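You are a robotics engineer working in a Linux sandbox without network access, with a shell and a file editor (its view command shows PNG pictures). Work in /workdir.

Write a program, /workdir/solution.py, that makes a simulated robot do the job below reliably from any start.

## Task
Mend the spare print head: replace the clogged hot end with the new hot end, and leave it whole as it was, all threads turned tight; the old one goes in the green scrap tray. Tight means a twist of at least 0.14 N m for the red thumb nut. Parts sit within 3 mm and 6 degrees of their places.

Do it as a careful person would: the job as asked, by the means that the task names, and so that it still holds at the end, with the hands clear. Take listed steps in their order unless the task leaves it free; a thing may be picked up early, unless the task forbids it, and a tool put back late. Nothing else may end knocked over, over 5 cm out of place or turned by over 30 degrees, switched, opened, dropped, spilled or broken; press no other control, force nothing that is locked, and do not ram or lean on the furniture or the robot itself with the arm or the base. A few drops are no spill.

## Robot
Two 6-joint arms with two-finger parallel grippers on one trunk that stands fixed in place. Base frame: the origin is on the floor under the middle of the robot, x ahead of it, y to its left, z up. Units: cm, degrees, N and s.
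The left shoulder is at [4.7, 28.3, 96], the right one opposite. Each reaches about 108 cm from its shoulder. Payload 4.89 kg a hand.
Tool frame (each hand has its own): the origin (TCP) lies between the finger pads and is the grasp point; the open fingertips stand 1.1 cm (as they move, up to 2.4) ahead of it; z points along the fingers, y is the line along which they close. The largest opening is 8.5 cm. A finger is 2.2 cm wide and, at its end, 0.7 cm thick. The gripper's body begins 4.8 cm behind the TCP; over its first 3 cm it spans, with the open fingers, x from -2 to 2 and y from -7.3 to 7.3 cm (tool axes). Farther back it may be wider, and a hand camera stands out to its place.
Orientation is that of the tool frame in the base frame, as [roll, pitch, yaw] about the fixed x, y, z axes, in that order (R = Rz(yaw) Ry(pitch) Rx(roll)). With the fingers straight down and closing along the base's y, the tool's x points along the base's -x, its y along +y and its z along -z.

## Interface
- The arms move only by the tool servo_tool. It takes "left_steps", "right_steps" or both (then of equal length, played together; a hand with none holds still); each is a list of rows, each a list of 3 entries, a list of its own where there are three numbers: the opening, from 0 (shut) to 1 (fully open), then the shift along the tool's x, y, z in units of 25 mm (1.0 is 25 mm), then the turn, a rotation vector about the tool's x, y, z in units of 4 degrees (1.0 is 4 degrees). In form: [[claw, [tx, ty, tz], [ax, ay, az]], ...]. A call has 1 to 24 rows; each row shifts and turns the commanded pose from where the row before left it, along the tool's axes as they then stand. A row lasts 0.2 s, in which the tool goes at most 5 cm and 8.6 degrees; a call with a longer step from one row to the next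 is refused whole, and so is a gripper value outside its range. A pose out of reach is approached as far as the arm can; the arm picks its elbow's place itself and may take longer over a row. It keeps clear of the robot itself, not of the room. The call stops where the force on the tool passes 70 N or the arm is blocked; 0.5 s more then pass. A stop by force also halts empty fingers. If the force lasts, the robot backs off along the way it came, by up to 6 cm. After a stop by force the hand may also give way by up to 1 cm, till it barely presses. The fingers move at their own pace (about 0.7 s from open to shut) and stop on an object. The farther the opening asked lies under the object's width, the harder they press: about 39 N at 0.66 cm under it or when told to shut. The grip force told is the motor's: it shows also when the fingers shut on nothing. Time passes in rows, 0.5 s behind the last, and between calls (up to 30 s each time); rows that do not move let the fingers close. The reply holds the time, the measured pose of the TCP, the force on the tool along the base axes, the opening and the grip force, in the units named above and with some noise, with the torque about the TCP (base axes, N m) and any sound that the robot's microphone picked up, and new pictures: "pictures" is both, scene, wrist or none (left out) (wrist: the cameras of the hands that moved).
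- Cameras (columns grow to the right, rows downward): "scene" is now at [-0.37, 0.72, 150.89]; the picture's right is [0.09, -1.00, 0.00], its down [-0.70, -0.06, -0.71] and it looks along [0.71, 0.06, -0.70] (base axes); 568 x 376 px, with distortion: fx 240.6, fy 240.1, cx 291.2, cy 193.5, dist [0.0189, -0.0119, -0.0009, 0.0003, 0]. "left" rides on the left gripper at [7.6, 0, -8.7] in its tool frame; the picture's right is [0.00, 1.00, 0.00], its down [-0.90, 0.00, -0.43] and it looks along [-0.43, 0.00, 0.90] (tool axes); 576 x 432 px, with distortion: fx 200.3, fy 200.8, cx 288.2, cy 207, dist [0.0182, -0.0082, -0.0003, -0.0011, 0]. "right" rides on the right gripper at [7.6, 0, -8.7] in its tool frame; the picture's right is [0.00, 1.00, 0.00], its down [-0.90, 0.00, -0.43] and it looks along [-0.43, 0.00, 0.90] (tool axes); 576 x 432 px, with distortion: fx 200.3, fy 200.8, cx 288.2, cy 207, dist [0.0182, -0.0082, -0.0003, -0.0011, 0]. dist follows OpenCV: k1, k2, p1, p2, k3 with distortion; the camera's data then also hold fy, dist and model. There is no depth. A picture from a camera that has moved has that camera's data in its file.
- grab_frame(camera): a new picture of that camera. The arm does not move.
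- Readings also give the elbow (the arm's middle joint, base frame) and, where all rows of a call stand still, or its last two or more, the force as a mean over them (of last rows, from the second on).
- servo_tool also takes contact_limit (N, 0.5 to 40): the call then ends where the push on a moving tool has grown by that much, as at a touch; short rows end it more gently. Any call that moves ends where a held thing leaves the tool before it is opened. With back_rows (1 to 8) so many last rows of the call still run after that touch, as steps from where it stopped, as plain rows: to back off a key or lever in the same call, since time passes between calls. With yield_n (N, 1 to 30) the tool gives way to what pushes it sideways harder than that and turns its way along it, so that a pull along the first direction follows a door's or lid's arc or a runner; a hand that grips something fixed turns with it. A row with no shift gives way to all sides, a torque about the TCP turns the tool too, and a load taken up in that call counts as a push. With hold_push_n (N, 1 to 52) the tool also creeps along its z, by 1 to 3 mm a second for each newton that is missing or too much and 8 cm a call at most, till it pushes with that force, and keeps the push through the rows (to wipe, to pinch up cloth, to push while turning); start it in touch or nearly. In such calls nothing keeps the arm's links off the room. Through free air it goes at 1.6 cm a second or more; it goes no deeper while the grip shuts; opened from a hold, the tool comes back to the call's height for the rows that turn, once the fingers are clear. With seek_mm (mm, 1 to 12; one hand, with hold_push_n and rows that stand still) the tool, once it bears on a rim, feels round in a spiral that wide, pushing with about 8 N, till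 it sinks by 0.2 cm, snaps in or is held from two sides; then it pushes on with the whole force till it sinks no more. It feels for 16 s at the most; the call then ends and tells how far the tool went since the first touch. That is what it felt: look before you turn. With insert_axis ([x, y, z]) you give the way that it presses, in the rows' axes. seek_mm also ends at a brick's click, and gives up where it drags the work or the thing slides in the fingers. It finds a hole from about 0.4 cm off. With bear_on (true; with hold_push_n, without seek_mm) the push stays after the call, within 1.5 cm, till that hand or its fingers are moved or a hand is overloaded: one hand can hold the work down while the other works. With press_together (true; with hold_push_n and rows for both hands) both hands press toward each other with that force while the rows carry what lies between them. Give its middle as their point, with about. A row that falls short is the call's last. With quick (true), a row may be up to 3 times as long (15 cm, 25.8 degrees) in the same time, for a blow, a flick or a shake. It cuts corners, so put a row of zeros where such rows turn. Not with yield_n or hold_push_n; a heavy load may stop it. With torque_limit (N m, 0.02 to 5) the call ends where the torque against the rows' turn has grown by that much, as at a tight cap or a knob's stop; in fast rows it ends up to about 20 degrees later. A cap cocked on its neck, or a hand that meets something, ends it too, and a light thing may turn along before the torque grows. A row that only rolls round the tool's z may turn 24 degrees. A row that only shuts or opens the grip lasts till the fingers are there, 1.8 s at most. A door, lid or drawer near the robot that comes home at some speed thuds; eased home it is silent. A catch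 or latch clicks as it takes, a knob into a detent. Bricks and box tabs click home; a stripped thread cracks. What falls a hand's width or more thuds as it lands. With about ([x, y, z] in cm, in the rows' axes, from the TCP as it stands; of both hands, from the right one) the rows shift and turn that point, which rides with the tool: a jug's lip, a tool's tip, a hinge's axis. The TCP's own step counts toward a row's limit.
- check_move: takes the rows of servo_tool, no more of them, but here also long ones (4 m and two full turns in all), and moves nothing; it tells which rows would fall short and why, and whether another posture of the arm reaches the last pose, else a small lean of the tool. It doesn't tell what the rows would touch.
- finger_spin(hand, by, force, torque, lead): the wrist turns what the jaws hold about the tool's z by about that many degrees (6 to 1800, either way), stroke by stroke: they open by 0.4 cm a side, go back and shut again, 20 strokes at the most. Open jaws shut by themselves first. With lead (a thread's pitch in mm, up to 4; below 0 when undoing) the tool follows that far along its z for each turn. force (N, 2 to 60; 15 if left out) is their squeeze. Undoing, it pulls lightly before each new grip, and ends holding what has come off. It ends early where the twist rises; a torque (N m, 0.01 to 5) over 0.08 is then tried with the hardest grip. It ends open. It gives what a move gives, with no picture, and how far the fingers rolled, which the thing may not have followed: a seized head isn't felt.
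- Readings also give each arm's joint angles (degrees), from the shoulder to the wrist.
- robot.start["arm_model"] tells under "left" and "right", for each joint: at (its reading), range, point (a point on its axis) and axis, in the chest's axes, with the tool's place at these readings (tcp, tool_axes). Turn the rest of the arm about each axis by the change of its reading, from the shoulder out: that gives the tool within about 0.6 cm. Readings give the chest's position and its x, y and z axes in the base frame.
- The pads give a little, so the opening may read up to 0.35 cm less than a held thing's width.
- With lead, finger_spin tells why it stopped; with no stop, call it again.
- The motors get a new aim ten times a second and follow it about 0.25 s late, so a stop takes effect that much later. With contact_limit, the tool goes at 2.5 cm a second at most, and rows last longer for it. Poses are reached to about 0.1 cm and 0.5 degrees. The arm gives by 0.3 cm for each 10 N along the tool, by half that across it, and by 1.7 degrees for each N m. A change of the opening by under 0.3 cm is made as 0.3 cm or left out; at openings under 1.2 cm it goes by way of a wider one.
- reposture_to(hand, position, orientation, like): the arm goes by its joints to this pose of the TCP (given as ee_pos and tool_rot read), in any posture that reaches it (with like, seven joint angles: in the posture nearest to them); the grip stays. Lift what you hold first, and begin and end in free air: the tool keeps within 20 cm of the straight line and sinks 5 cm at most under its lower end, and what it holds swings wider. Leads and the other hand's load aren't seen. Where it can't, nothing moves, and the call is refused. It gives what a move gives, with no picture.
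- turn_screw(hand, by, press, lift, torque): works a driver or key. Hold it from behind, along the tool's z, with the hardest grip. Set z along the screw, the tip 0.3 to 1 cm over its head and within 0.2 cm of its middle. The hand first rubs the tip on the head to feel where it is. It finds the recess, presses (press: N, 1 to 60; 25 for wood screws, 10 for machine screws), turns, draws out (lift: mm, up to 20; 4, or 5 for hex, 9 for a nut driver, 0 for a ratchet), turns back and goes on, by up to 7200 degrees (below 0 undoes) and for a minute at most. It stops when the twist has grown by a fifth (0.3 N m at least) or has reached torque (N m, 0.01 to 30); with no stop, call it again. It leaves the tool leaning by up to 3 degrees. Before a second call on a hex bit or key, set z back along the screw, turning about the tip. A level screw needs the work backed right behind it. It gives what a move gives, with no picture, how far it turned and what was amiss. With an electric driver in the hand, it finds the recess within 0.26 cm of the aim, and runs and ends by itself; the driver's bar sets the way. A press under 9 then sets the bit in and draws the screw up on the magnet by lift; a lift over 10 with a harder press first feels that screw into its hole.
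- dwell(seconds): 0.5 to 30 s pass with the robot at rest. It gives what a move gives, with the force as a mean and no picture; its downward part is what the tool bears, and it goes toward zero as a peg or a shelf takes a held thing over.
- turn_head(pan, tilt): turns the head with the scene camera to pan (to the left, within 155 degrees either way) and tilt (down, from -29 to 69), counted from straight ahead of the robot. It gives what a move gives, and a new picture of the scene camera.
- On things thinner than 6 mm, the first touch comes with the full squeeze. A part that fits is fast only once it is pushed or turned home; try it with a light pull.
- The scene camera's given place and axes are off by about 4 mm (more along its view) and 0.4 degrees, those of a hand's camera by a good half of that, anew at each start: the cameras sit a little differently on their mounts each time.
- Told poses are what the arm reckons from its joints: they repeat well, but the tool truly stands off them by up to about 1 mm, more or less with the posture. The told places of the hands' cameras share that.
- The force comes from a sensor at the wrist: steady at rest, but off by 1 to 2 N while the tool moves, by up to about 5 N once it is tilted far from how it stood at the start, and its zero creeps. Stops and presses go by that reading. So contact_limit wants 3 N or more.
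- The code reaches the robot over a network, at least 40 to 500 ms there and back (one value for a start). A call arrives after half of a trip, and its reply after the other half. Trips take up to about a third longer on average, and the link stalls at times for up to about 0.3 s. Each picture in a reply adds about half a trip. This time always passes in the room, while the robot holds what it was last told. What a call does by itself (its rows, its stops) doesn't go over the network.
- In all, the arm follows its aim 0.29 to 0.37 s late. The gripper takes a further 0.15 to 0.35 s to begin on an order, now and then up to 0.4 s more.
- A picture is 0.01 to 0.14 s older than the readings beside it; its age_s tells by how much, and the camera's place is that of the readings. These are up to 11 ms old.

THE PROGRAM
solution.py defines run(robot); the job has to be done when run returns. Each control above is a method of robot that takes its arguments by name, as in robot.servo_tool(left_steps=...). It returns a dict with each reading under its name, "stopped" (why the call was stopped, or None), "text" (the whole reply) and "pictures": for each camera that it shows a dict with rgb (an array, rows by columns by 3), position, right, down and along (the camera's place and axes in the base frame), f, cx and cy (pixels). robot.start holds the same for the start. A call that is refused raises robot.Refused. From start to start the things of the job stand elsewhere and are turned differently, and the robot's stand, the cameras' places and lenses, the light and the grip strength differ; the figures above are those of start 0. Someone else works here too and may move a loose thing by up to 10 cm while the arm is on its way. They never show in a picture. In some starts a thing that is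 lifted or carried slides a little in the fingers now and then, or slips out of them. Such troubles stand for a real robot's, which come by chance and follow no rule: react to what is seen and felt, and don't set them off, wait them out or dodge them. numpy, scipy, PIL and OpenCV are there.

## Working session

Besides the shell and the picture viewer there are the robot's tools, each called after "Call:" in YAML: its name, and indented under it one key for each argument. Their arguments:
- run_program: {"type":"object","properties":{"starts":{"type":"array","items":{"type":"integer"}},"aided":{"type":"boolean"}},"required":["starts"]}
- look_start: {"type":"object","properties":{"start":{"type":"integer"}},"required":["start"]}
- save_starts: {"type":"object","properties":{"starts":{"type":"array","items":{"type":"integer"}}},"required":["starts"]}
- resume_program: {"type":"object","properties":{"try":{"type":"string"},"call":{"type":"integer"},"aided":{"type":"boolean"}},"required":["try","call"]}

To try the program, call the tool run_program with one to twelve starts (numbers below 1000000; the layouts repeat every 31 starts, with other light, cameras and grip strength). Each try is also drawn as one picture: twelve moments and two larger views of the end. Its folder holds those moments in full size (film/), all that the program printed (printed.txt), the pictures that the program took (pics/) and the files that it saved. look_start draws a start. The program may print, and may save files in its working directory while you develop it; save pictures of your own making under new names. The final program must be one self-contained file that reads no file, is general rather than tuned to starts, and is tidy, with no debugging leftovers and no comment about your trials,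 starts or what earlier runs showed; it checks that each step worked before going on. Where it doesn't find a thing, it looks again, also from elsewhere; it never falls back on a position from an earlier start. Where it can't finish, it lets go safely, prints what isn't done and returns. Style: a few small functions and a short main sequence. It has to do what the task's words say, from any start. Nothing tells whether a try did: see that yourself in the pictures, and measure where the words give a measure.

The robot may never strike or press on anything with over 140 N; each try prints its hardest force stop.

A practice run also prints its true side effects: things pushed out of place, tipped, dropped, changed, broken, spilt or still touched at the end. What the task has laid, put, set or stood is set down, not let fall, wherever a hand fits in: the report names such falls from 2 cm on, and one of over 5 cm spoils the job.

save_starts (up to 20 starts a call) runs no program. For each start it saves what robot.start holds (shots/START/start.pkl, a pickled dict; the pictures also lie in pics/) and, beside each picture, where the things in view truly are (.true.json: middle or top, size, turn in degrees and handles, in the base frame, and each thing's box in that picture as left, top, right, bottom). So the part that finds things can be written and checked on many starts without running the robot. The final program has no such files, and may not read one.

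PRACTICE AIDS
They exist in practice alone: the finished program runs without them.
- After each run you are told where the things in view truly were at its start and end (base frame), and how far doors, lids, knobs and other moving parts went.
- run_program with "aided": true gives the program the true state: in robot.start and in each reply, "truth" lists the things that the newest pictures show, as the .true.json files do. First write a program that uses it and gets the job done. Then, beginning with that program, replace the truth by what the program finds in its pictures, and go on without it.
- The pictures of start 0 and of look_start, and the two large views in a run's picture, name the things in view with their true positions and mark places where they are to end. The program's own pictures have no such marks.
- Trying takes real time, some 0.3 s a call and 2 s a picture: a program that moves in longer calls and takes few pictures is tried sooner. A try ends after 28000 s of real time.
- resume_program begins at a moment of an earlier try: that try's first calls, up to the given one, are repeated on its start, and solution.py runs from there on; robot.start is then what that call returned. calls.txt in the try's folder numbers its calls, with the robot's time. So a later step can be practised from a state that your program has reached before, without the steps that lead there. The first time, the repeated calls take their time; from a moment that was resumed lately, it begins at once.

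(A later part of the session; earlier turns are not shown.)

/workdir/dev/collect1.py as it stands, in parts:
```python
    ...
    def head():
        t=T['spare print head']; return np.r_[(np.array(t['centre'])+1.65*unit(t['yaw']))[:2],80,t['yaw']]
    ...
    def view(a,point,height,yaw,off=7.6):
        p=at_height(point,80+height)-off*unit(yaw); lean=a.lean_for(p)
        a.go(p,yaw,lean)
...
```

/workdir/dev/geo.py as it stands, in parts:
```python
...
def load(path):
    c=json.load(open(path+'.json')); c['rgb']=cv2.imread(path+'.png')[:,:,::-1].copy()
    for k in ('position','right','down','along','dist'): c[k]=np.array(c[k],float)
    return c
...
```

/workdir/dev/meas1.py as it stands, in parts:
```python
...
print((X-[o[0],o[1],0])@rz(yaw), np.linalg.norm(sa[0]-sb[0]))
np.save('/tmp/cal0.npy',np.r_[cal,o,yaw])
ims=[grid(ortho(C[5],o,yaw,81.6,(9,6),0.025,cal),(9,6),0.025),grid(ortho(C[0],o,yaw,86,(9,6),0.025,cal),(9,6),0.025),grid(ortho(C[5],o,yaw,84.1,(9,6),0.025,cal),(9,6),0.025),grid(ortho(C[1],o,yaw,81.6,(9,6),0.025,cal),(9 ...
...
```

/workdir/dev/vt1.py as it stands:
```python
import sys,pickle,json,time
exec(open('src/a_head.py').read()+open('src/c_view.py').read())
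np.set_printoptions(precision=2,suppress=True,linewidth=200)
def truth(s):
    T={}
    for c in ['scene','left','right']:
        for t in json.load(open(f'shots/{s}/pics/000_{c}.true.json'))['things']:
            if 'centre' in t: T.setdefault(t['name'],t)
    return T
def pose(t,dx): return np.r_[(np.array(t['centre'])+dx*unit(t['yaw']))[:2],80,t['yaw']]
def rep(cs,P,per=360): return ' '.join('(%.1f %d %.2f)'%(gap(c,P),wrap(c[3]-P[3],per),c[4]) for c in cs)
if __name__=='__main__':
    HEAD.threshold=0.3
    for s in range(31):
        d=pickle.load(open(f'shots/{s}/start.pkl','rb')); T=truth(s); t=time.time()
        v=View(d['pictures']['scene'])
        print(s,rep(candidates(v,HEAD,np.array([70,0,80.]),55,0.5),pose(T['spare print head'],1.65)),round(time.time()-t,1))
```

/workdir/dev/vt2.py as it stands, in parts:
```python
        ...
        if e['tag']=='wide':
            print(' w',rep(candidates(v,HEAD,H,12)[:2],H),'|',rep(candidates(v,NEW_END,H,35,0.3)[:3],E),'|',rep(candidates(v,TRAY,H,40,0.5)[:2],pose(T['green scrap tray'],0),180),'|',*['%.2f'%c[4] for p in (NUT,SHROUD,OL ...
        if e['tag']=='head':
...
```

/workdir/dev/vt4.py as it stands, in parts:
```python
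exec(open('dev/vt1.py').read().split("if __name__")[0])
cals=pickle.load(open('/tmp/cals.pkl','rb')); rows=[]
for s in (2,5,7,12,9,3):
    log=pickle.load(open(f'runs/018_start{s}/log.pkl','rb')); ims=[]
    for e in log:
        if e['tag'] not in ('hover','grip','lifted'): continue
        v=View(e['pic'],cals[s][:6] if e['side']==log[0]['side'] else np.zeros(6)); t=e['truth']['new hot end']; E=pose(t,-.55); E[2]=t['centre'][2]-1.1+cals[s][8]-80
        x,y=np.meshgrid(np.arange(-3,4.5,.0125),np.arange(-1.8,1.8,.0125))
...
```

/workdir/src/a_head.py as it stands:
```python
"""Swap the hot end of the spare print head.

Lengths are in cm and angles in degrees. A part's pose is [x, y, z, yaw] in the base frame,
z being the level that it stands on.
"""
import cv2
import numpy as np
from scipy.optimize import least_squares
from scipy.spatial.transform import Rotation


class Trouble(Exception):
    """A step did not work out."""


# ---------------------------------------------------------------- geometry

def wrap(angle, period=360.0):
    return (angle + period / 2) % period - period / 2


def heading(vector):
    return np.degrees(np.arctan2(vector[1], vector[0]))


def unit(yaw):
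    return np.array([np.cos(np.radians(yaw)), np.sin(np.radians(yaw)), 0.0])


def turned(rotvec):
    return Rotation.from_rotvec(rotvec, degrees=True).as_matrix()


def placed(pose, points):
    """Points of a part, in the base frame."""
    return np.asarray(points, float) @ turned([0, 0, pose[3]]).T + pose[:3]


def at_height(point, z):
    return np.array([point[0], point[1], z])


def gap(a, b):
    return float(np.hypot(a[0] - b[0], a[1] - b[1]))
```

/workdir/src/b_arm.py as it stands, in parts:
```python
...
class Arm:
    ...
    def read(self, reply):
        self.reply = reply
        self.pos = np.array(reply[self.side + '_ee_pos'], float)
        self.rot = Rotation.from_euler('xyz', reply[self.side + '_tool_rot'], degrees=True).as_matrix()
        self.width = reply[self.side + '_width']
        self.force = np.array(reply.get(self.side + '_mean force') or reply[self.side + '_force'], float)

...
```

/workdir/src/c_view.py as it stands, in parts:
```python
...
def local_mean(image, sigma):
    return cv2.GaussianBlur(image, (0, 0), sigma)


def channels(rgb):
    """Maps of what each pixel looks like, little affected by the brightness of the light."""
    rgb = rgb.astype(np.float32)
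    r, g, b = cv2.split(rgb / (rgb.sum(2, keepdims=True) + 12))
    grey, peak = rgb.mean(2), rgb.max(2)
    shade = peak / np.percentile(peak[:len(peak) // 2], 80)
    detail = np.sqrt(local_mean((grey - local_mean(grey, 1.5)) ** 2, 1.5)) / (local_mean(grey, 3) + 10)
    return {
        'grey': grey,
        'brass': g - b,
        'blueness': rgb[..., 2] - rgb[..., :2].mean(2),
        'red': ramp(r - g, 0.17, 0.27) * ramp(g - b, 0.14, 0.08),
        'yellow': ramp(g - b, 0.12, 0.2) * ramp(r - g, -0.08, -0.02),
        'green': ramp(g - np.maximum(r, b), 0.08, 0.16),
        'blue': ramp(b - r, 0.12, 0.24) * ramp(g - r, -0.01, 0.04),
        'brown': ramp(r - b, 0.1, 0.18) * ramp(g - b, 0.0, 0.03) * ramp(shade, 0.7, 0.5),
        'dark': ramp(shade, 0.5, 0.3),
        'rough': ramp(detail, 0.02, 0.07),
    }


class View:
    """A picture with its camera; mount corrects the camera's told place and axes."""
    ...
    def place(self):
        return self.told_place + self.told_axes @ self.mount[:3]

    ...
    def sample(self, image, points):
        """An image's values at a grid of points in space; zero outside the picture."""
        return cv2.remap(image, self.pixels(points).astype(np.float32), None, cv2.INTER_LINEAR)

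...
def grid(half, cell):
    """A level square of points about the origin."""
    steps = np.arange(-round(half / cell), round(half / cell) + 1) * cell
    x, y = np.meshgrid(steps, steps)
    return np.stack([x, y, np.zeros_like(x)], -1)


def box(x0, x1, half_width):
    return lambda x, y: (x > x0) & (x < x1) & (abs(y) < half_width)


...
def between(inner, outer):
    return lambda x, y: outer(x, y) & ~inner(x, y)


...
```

View /tmp/m.png

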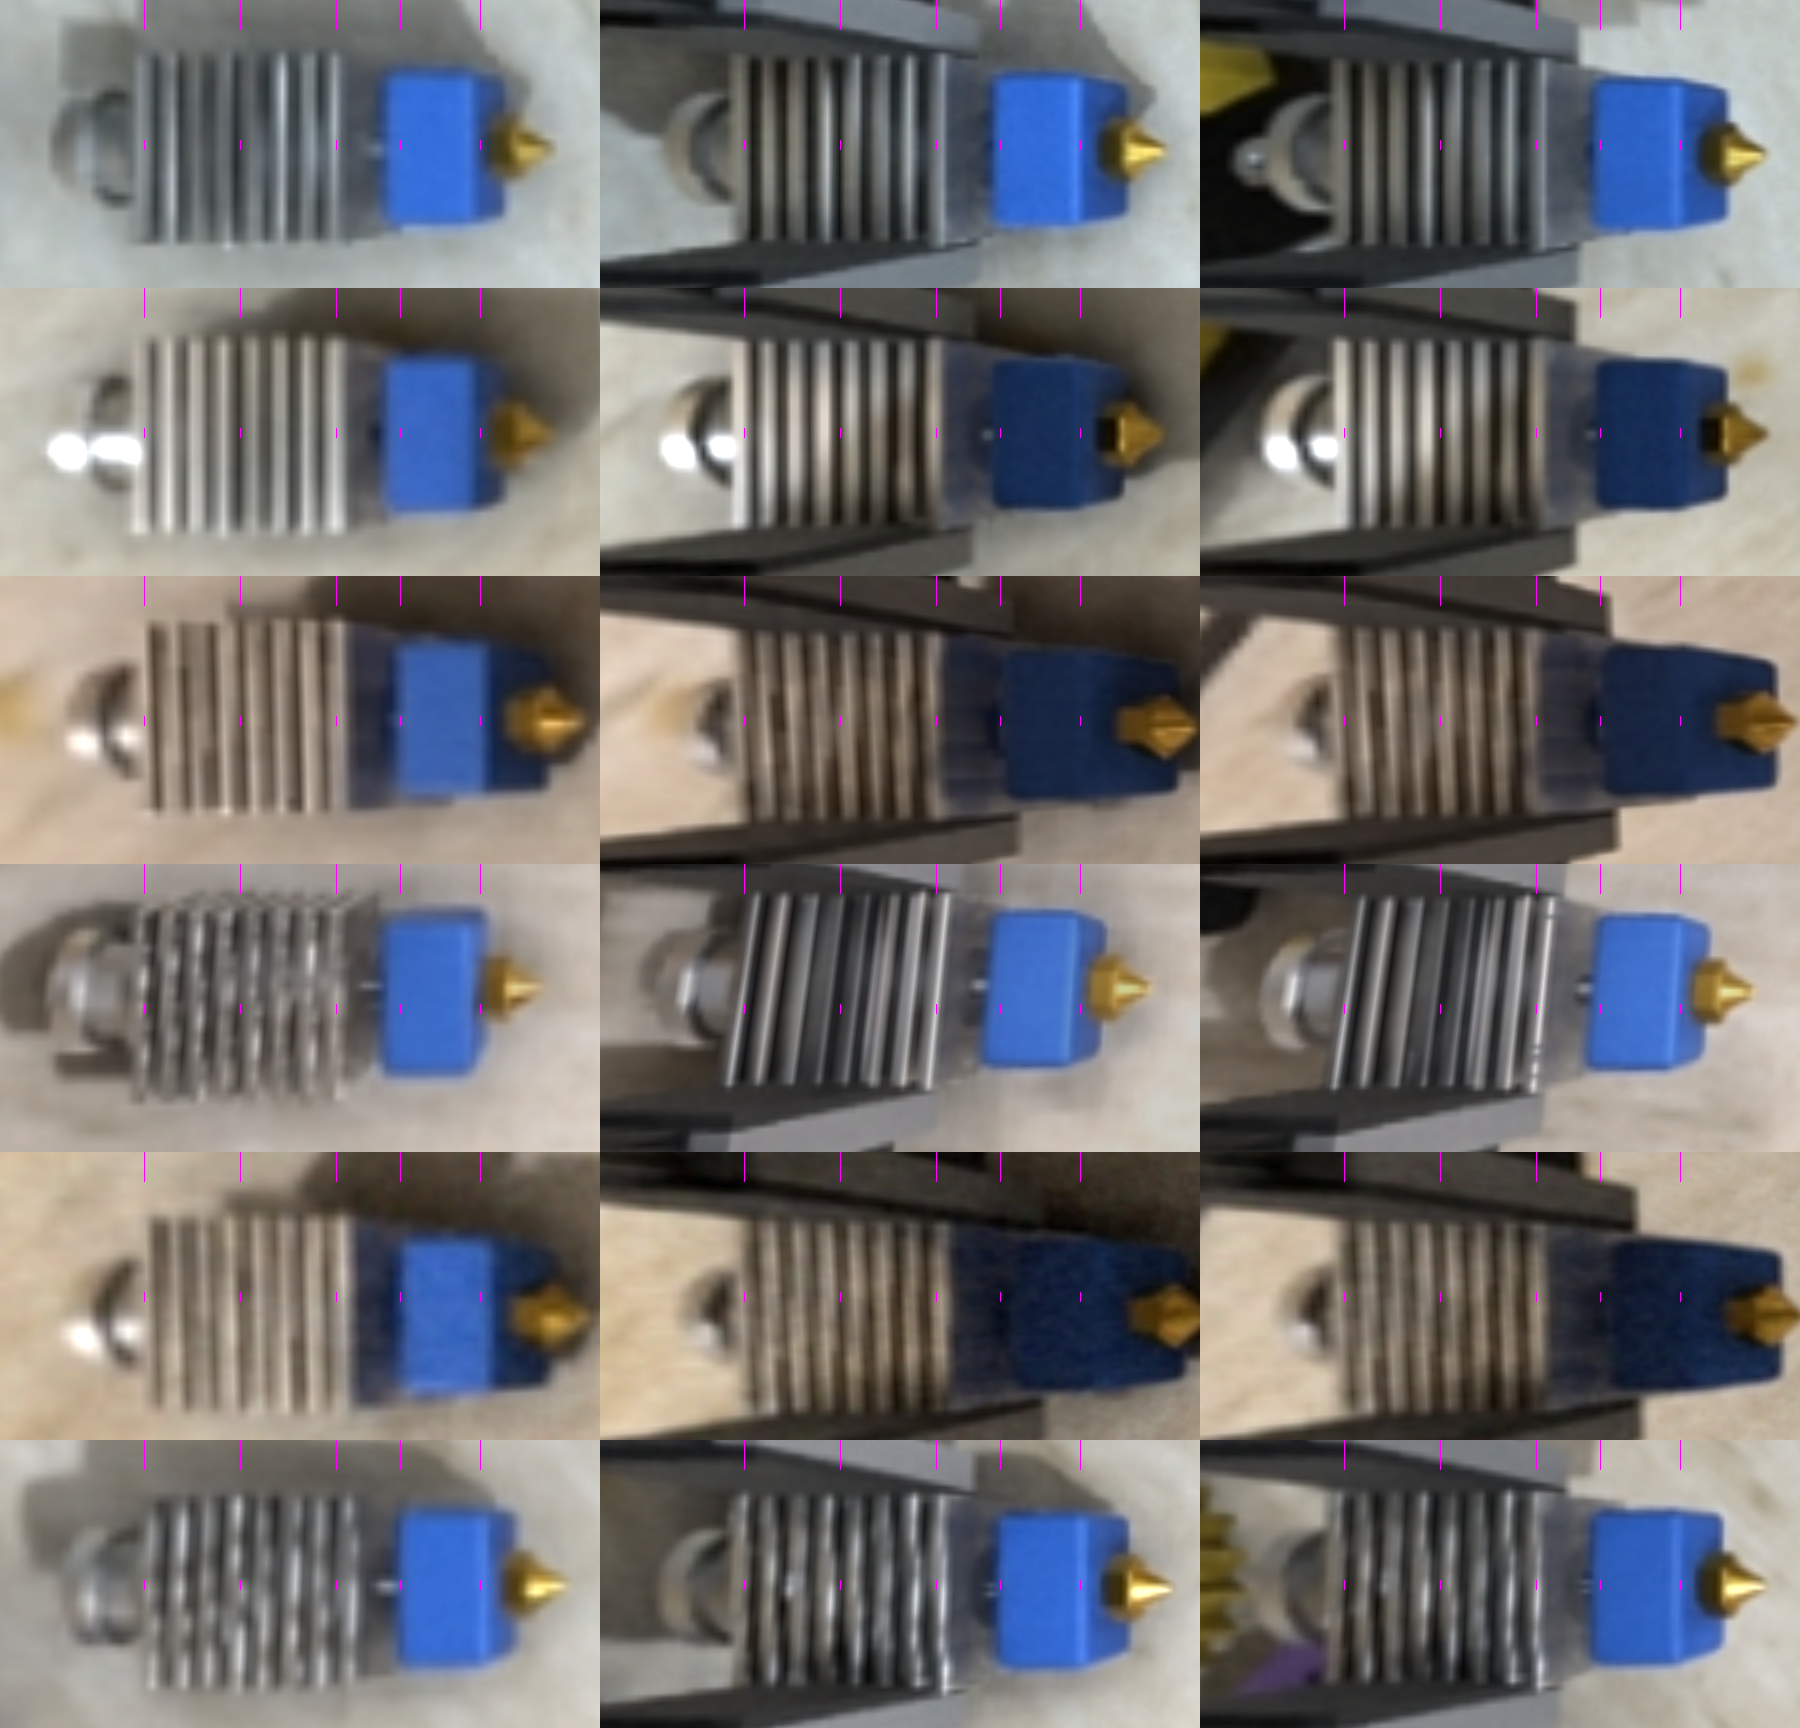

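```bash
cd /workdir; cat > dev/vt5.py <<'E'
exec(open('dev/vt1.py').read().split("if __name__")[0])
from scipy.optimize import minimize
import itertools
np.set_printoptions(precision=3)
def outline(view, pose, dims, reach=0.6):
    cell,size=0.03,2.3
    corners=placed(pose,list(itertools.product(*dims))); near=corners.mean(0)
    rays=corners-view.place
    flat=view.place+rays*((near[2]-view.place[2])/rays[:,2:])-near
    n=round(size/cell); pattern=np.zeros((2*n+1,)*2,np.uint8)
    cv2.fillConvexPoly(pattern,cv2.convexHull(np.int32((flat[:,:2]/cell+n)*16)),255,cv2.LINE_AA,4)
    edges=lambda im,s: local_mean(im,s)-local_mean(im,5)
    patch=view.sample(view.maps['blueness'],grid(reach+size,cell)+near)
    match=cv2.matchTemplate(edges(patch,1),edges(pattern.astype(np.float32),2),cv2.TM_CCOEFF_NORMED)
    offsets=grid((len(match)-1)/2*cell,cell)
    w=np.maximum(match-(match.max()-0.08),0)*(np.linalg.norm(offsets - offsets[np.unravel_index(match.argmax(), match.shape)], axis=-1) < 0.2)
    return match.max(),(offsets*w[...,None]).sum((0,1))/w.sum()
cals=pickle.load(open('/tmp/cals.pkl','rb')); D=[]
for s in (2,5,7,12):
    log=pickle.load(open(f'runs/018_start{s}/log.pkl','rb'))
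    for e in log:
        if e['tag'] not in ('hover','grip','lifted','hot','after') or e['truth']['new hot end']['tilt'] or (s==12 and e['tag']=='grip'): continue
        v=View(e['pic'],cals[s][:6]); t=e['truth']['new hot end']; E=pose(t,-.55); E[2]=t['centre'][2]-1.1+cals[s][8]-80
        D.append((s,e['tag'],v,E))
sys.path.insert(0,'dev'); import geo
cal=np.load('/tmp/cal0.npy')[:6]
for r,i in (('010',219),('010',223),('010',227),('004',43),('004',49),('004',54)):
    D.append((0,i,View(geo.load(f'runs/{r}_start0/pics/{i:03d}_right'),cal),np.array([88.25,-9.85,80,175])))
dims=lambda p:((2.2-p[0],2.2+p[0]),(-p[1],p[1]),(1.1-p[2],1.1+p[2]))
f=lambda p:-np.mean([outline(v,E,dims(p))[0] for s,t,v,E in D])
r=minimize(f,[0.6,1.0,0.7],method='Nelder-Mead',options=dict(xatol=.005,fatol=1e-3,initial_simplex=[[.6,1,.7],[.7,1,.7],[.6,.9,.7],[.6,1,.85]])); print(r.x,r.fun)
for s,t,v,E in D:
    sc,o=outline(v,E,dims(r.x)); o=o@turned([0,0,E[3]])
    x,y=np.meshgrid(np.arange(-1.2,1.2,.02),np.arange(-.8,.8,.02)); g=v.sample(v.maps['grey'],placed(E,np.stack([x,y+o[1],x*0+2.2],-1))).mean(0); g-=g.mean()
    best=max(((abs(z:=(g*np.hanning(len(g))*np.exp(-2j*np.pi*x[0]/P)).sum()),P,z) for P in (0.35,)),key=lambda a:a[0])
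    ph=-np.angle(-best[2])/2/np.pi*best[1]
    print(s,t,'%.2f'%sc,o[:2],'fin %.3f  diff %.3f amp %.2f'%(ph,wrap(o[0]-ph,0.35),best[0]/len(g)/g.std()))
E
python dev/vt5.py
```

```text
[0.526 0.961 0.714] -0.6711565852165222
2 hot 0.79 [0.021 0.075] fin -0.044  diff 0.065 amp 0.23
2 hot 0.79 [0.018 0.084] fin -0.041  diff 0.058 amp 0.36
2 hover 0.65 [-0.001  0.052] fin -0.025  diff 0.023 amp 0.25
2 grip 0.73 [0.039 0.075] fin -0.017  diff 0.055 amp 0.34
2 lifted 0.74 [0.049 0.139] fin -0.004  diff 0.053 amp 0.34
2 after 0.67 [-0.02   0.154] fin -0.058  diff 0.038 amp 0.31
5 hot 0.79 [0.005 0.05 ] fin -0.040  diff 0.044 amp 0.27
5 hot 0.79 [0.008 0.046] fin -0.042  diff 0.050 amp 0.21
5 hover 0.65 [-0.001  0.032] fin -0.033  diff 0.032 amp 0.30
5 grip 0.59 [0.02  0.012] fin -0.039  diff 0.059 amp 0.32
5 lifted 0.66 [0.072 0.03 ] fin -0.007  diff 0.079 amp 0.31
5 after 0.58 [-0.017 -0.046] fin -0.060  diff 0.044 amp 0.32
7 hot 0.62 [ 0.012 -0.063] fin -0.064  diff 0.076 amp 0.33
7 hot 0.61 [-0.003 -0.067] fin -0.077  diff 0.074 amp 0.33
7 hover 0.55 [ 0.042 -0.041] fin -0.002  diff 0.045 amp 0.32
7 grip 0.43 [0.013 0.037] fin -0.076  diff 0.089 amp 0.33
7 lifted 0.54 [ 0.03  -0.002] fin -0.095  diff 0.125 amp 0.32
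7 after 0.55 [-0.05   0.019] fin -0.081  diff 0.031 amp 0.31
12 hot 0.72 [0.08  0.037] fin -0.034  diff 0.115 amp 0.35
12 hot 0.73 [ 0.092 -0.01 ] fin -0.010  diff 0.102 amp 0.32
12 hover 0.73 [0.023 0.009] fin -0.021  diff 0.044 amp 0.31
12 after 0.73 [ 0.018 -0.019] fin -0.034  diff 0.052 amp 0.33
0 219 0.80 [ 0.21  -0.019] fin -0.010  diff -0.130 amp 0.35
0 223 0.64 [ 0.05  -0.017] fin -0.003  diff 0.052 amp 0.35
0 227 0.60 [ 0.105 -0.026] fin -0.027  diff 0.132 amp 0.30
0 43 0.73 [0.088 0.005] fin -0.012  diff 0.100 amp 0.35
0 49 0.61 [ 0.073 -0.006] fin -0.008  diff 0.081 amp 0.36
0 54 0.77 [ 0.198 -0.002] fin -0.004  diff -0.149 amp 0.34
```

```bash
cd /workdir; cat > dev/vt6.py <<'E'
exec(open('dev/vt1.py').read().split("if __name__")[0])
def bare_bench(view, head, field):
    rgb = view.sample(local_mean(view.rgb.astype(np.float32), 1.0), field)
    local = (field - head[:3]) @ turned([0, 0, head[3]])
    seen = view.sample(view.maps['clear'], field) > 0.99
    around = seen & between(box(-9.5, 6.2, 6.2), box(-13.5, 10.2, 10.2))(local[..., 0], local[..., 1])
    light = np.log(rgb.sum(2) + 12)
    usual = np.percentile(light[around], 70)
    tint = rgb / (rgb.sum(2, keepdims=True) + 12)
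    odd = np.abs(tint - np.median(tint[around & (light > usual - 0.1)], 0)).max(2)
    step = cv2.morphologyEx(light, cv2.MORPH_GRADIENT, np.ones((3, 3)))
    plain = seen & (step < 0.13) & (odd < 0.03) & (light > usual - 0.4)
    count, labels = cv2.connectedComponents(plain.astype(np.uint8), connectivity=4)
    votes = np.bincount(labels[around & plain & (light > usual - 0.15)], minlength=count)
    return np.isin(labels, np.flatnonzero(votes > 0.15 * votes.sum())), rgb
rows=[]
for s in (2,3,5,7,9,12):
    log=pickle.load(open(f'runs/018_start{s}/log.pkl','rb')); ims=[]; F=0
    for e in log[:3]:
        v=View(e['pic'],finger_gap=e['width']); H=pose(e['truth']['spare print head'],1.65); field=grid(30,0.3)+H[:3]
        m,rgb=bare_bench(v,H,field); F=F|m
        rgb[m]=rgb[m]*[.6,1,.6]; ims.append(rgb)
    d=cv2.distanceTransform(F.astype(np.uint8),cv2.DIST_L2,5)*.3
    ims.append(np.dstack([F*100+(d>3.5)*70+(d>5.8)*80]*3)); rows.append(np.hstack(ims))
M=np.hstack([np.vstack(rows[:3]),np.vstack(rows[3:])]).astype(np.uint8)
cv2.imwrite('/tmp/m.png',cv2.resize(M,None,fx=1.2,fy=1.2)[:,:,::-1])
E
python dev/vt6.py
```

```text
(no output)
```

View /tmp/m.png

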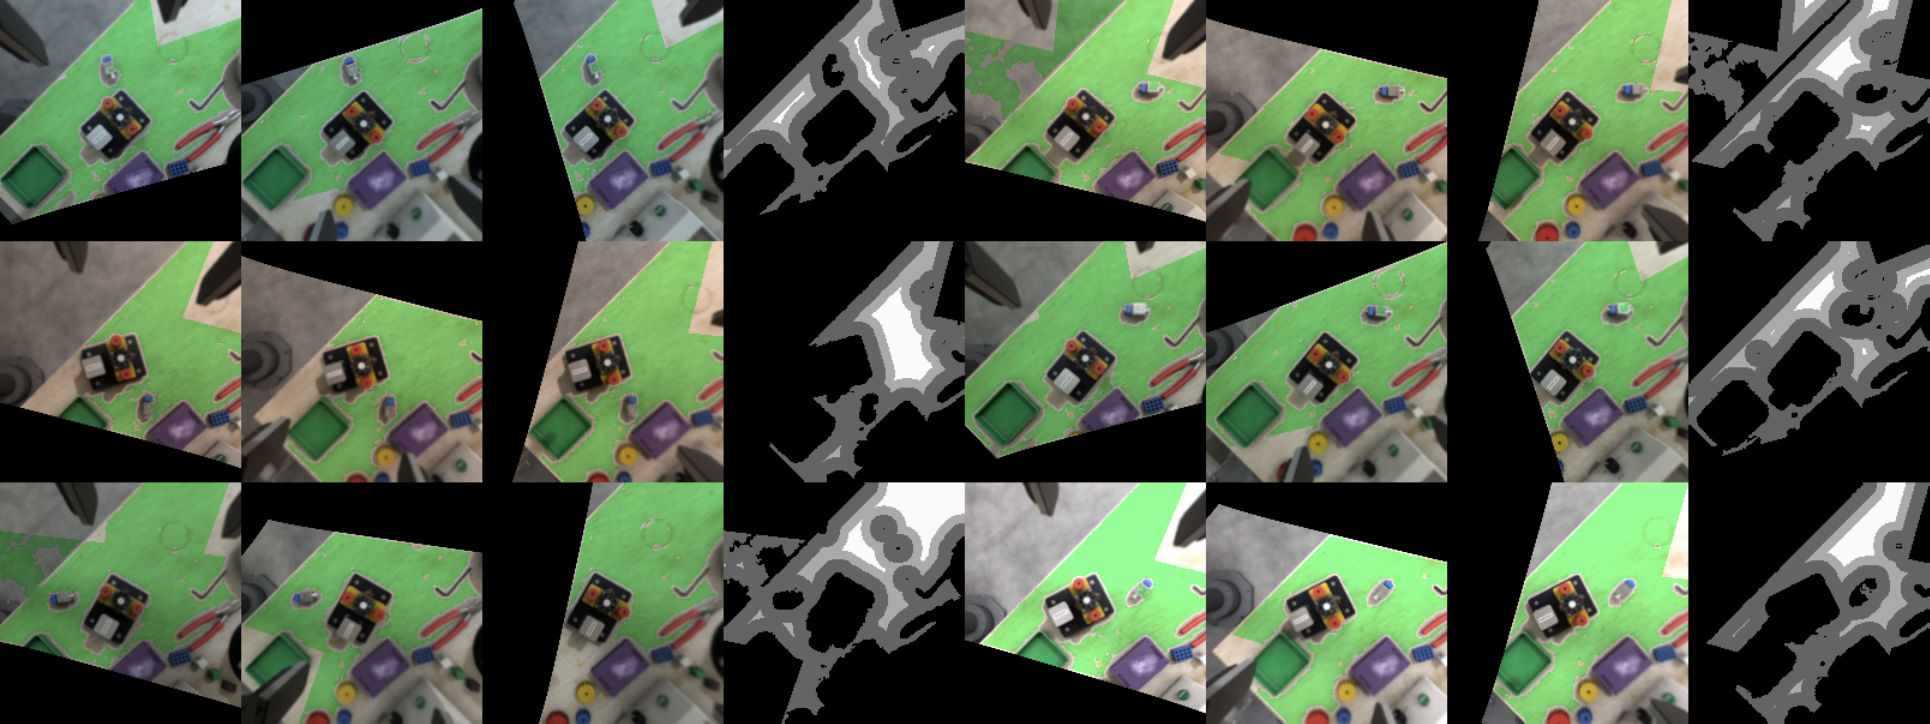

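```bash
cd /workdir; cat > dev/vt7.py <<'E'
exec(open('dev/vt1.py').read().split("if __name__")[0])
out=[]
def edge(v,T,tag):
    c=np.array(T['green scrap tray']['centre']); c[2]=80
    # bench frame: x along the edge, y into the bench
    x,y=np.meshgrid(np.arange(0,45,.3),np.arange(-22,0,.3)); P=placed(np.r_[c,-45],np.stack([x,y,0*x],-1))
    rgb=v.sample(local_mean(v.rgb.astype(np.float32),1.),P); seen=v.sample(v.maps['clear'],P)>.99
    L=np.log(rgb.sum(2)+12); W=(rgb[...,0]-rgb[...,2])/(rgb.sum(2)+12)
    k=int((22-10.0)/.3); ok=seen[k-8:k+8].all(0)
    if ok.sum()<20: return
    dL=(L[k+3:k+6].mean(0)-L[k-7:k-4].mean(0))[ok]; dW=(W[k+3:k+6].mean(0)-W[k-7:k-4].mean(0))[ok]
    e=np.argmax(np.diff(np.median(L[:,ok],1)))*.3-22+.15
    out.append((tag,round(e,1),np.percentile(dL,[15,50]),np.percentile(dW,[15,50])*100))
for s in (2,3,5,7,9,12):
    for e in pickle.load(open(f'runs/018_start{s}/log.pkl','rb'))[:3]: edge(View(e['pic'],finger_gap=8.5),e['truth'],s)
for s in range(0,31,2):
    T=truth(s)
    if 'green scrap tray' in T: edge(View(pickle.load(open(f'shots/{s}/start.pkl','rb'))['pictures']['right'],finger_gap=8.5),T,-s)
for o in out: print(*o)
E
python dev/vt7.py
```

```text
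2 -13.4 [-0.01  0.03] [-1.15 -0.66]
2 -20.0 [0.02 0.04] [-1.32 -0.84]
2 -13.4 [-0.03  0.01] [-0.85 -0.49]
3 -13.4 [-0.56  0.02] [-1.83 -0.42]
3 -13.2 [-0.73 -0.06] [-3.92 -0.27]
3 -13.4 [-0.7  -0.01] [-3.04 -0.28]
5 -13.8 [-0.1   0.01] [-1.87 -0.79]
5 -13.8 [-0.1  0. ] [-1.69 -0.84]
5 -15.8 [0.01 0.02] [-0.84 -0.61]
7 -13.8 [-0.    0.02] [-1.39 -0.64]
7 -13.4 [-0.02  0.01] [-1.28 -0.52]
7 -21.8 [-0.01  0.01] [-0.81 -0.28]
9 -13.8 [0.   0.03] [-1.13 -0.6 ]
9 -18.6 [0.02 0.05] [-1.5  -0.94]
9 -13.8 [-0.01  0.02] [-0.72 -0.39]
12 -13.8 [-0.09 -0.  ] [-1.73 -0.07]
12 -13.4 [-0.19 -0.01] [-1.79 -0.76]
12 -21.2 [-0.08  0.  ] [-1.33 -0.26]
0 -14.0 [-0.06  0.02] [-1.22 -0.73]
-2 -13.8 [-0.    0.03] [-1.16 -0.63]
-4 -14.0 [-0.35  0.01] [-1.41 -0.49]
-6 -13.8 [-0.02  0.02] [-1.07 -0.67]
-8 -14.0 [-0.01  0.03] [-1.47 -0.7 ]
-10 -13.8 [-0.    0.01] [-1.08 -0.52]
-12 -14.6 [-0.02 -0.  ] [-0.29  0.01]
-14 -14.6 [-0.66  0.  ] [-1.35 -0.7 ]
-16 -13.4 [-0.16  0.  ] [-1.03 -0.48]
-18 -13.2 [-0.06  0.  ] [-0.87 -0.4 ]
-20 -14.0 [-0.03  0.  ] [-0.78 -0.4 ]
-22 -13.8 [-0.08  0.01] [-1.14 -0.38]
-24 -13.4 [-0.07  0.01] [-1.08 -0.62]
-26 -13.4 [-0.53  0.  ] [-1.15 -0.52]
-28 -13.4 [-0.    0.02] [-0.97 -0.52]
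-30 -13.8 [0.   0.02] [-1.28 -0.5 ]
```

```bash
cd /workdir; sed -i 's/k=int((22-10.0)/k=int((22-13.5)/' dev/vt7.py; python dev/vt7.py | awk '{printf "%s   ", $0; if (NR%3==0) print ""}'
```

```text
2 -13.4 [0.39 0.51] [3.74 4.07]   2 -21.8 [0.54 0.96] [3.78 6.57]   2 -13.4 [0.39 0.45] [3.51 3.95]   
3 -13.4 [0.29 0.4 ] [3.1  3.46]   3 -13.2 [0.35 0.44] [3.03 3.66]   3 -13.4 [0.35 0.4 ] [3.17 3.53]   
5 -13.8 [0.17 0.42] [3.04 3.7 ]   5 -13.8 [0.35 0.52] [3.04 3.78]   7 -13.8 [0.28 0.38] [3.22 3.51]   
7 -13.4 [0.36 0.49] [2.93 3.85]   7 -13.4 [0.35 0.39] [3.   3.55]   9 -13.8 [0.37 0.45] [3.03 3.39]   
9 -20.4 [0.48 0.94] [3.92 5.92]   9 -13.8 [0.37 0.43] [3.01 3.33]   12 -13.8 [0.23 0.31] [-0.26 -0.05]   
12 -13.4 [0.32 0.42] [0.89 4.43]   12 -13.8 [0.34 0.38] [-0.02  0.57]   0 -14.0 [0.77 0.83] [-10.26  -3.24]   
-2 -13.8 [0.82 0.89] [-0.87 -0.07]   -4 -14.0 [0.74 0.8 ] [-7.72 -6.8 ]   -6 -13.8 [0.74 0.8 ] [-4.22 -2.73]   
-8 -14.0 [0.64 0.71] [-9.4  -8.17]   -10 -13.8 [0.8  0.99] [-14.46 -14.01]   -12 -14.6 [0.74 0.82] [-17.03 -15.94]   
-14 -13.8 [0.8  0.89] [-6.48  1.03]   -16 -13.4 [0.82 0.88] [-4.46 -0.03]   -18 -14.4 [0.6  0.86] [-14.06 -13.15]   
-20 -14.0 [0.85 0.9 ] [-12.04 -11.39]   -22 -13.8 [0.86 0.9 ] [-7.8  -6.84]   -24 -13.4 [0.87 0.93] [1.01 1.84]   
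-26 -13.4 [0.9  0.96] [-7.69  0.13]   -28 -13.4 [0.98 1.02] [-5.14 -4.46]   -30 -13.8 [0.59 0.69] [-2.73 -2.06]   
```

```bash
cd /workdir; python - <<'E'
s=open('dev/vt6.py').read()
a=s.index("    light = np.log"); b=s.index("rows=[]")
s=s[:a]+'''    tint = rgb / (rgb.sum(2, keepdims=True) + 12)
    tone = np.log(rgb.sum(2) + 12) + 7 * (tint[..., 0] - tint[..., 2])
    usual = np.percentile(tone[around], 65)
    odd = np.abs(tint - np.median(tint[around & (abs(tone - usual) < 0.1)], 0)).max(2)
    step = cv2.morphologyEx(tone, cv2.MORPH_GRADIENT, np.ones((3, 3)))
    plain = seen & (step < 0.15) & (odd < 0.05) & (tone > usual - 0.45)
    count, labels = cv2.connectedComponents(cv2.erode(plain.astype(np.uint8), np.ones((2, 2))), connectivity=4)
    votes = np.bincount(labels[around & (labels > 0) & (tone > usual - 0.15)], minlength=count)
    return np.isin(labels, np.flatnonzero(votes > 0.1 * votes.sum())), seen, rgb
'''+s[b:]
s=s.replace("F=0","F=0;N=0").replace("m,rgb=bare_bench(v,H,field); F=F|m","m,seen,rgb=bare_bench(v,H,field); F=F+m*1; N=N+seen*1").replace("    d=cv2.dist","    F=2*F>N\n    F=cv2.morphologyEx(F.astype(np.uint8),cv2.MORPH_CLOSE,np.ones((3,3)))\n    d=cv2.dist")
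open('dev/vt6.py','w').write(s)
E
python dev/vt6.py
```

```text
(no output)
```

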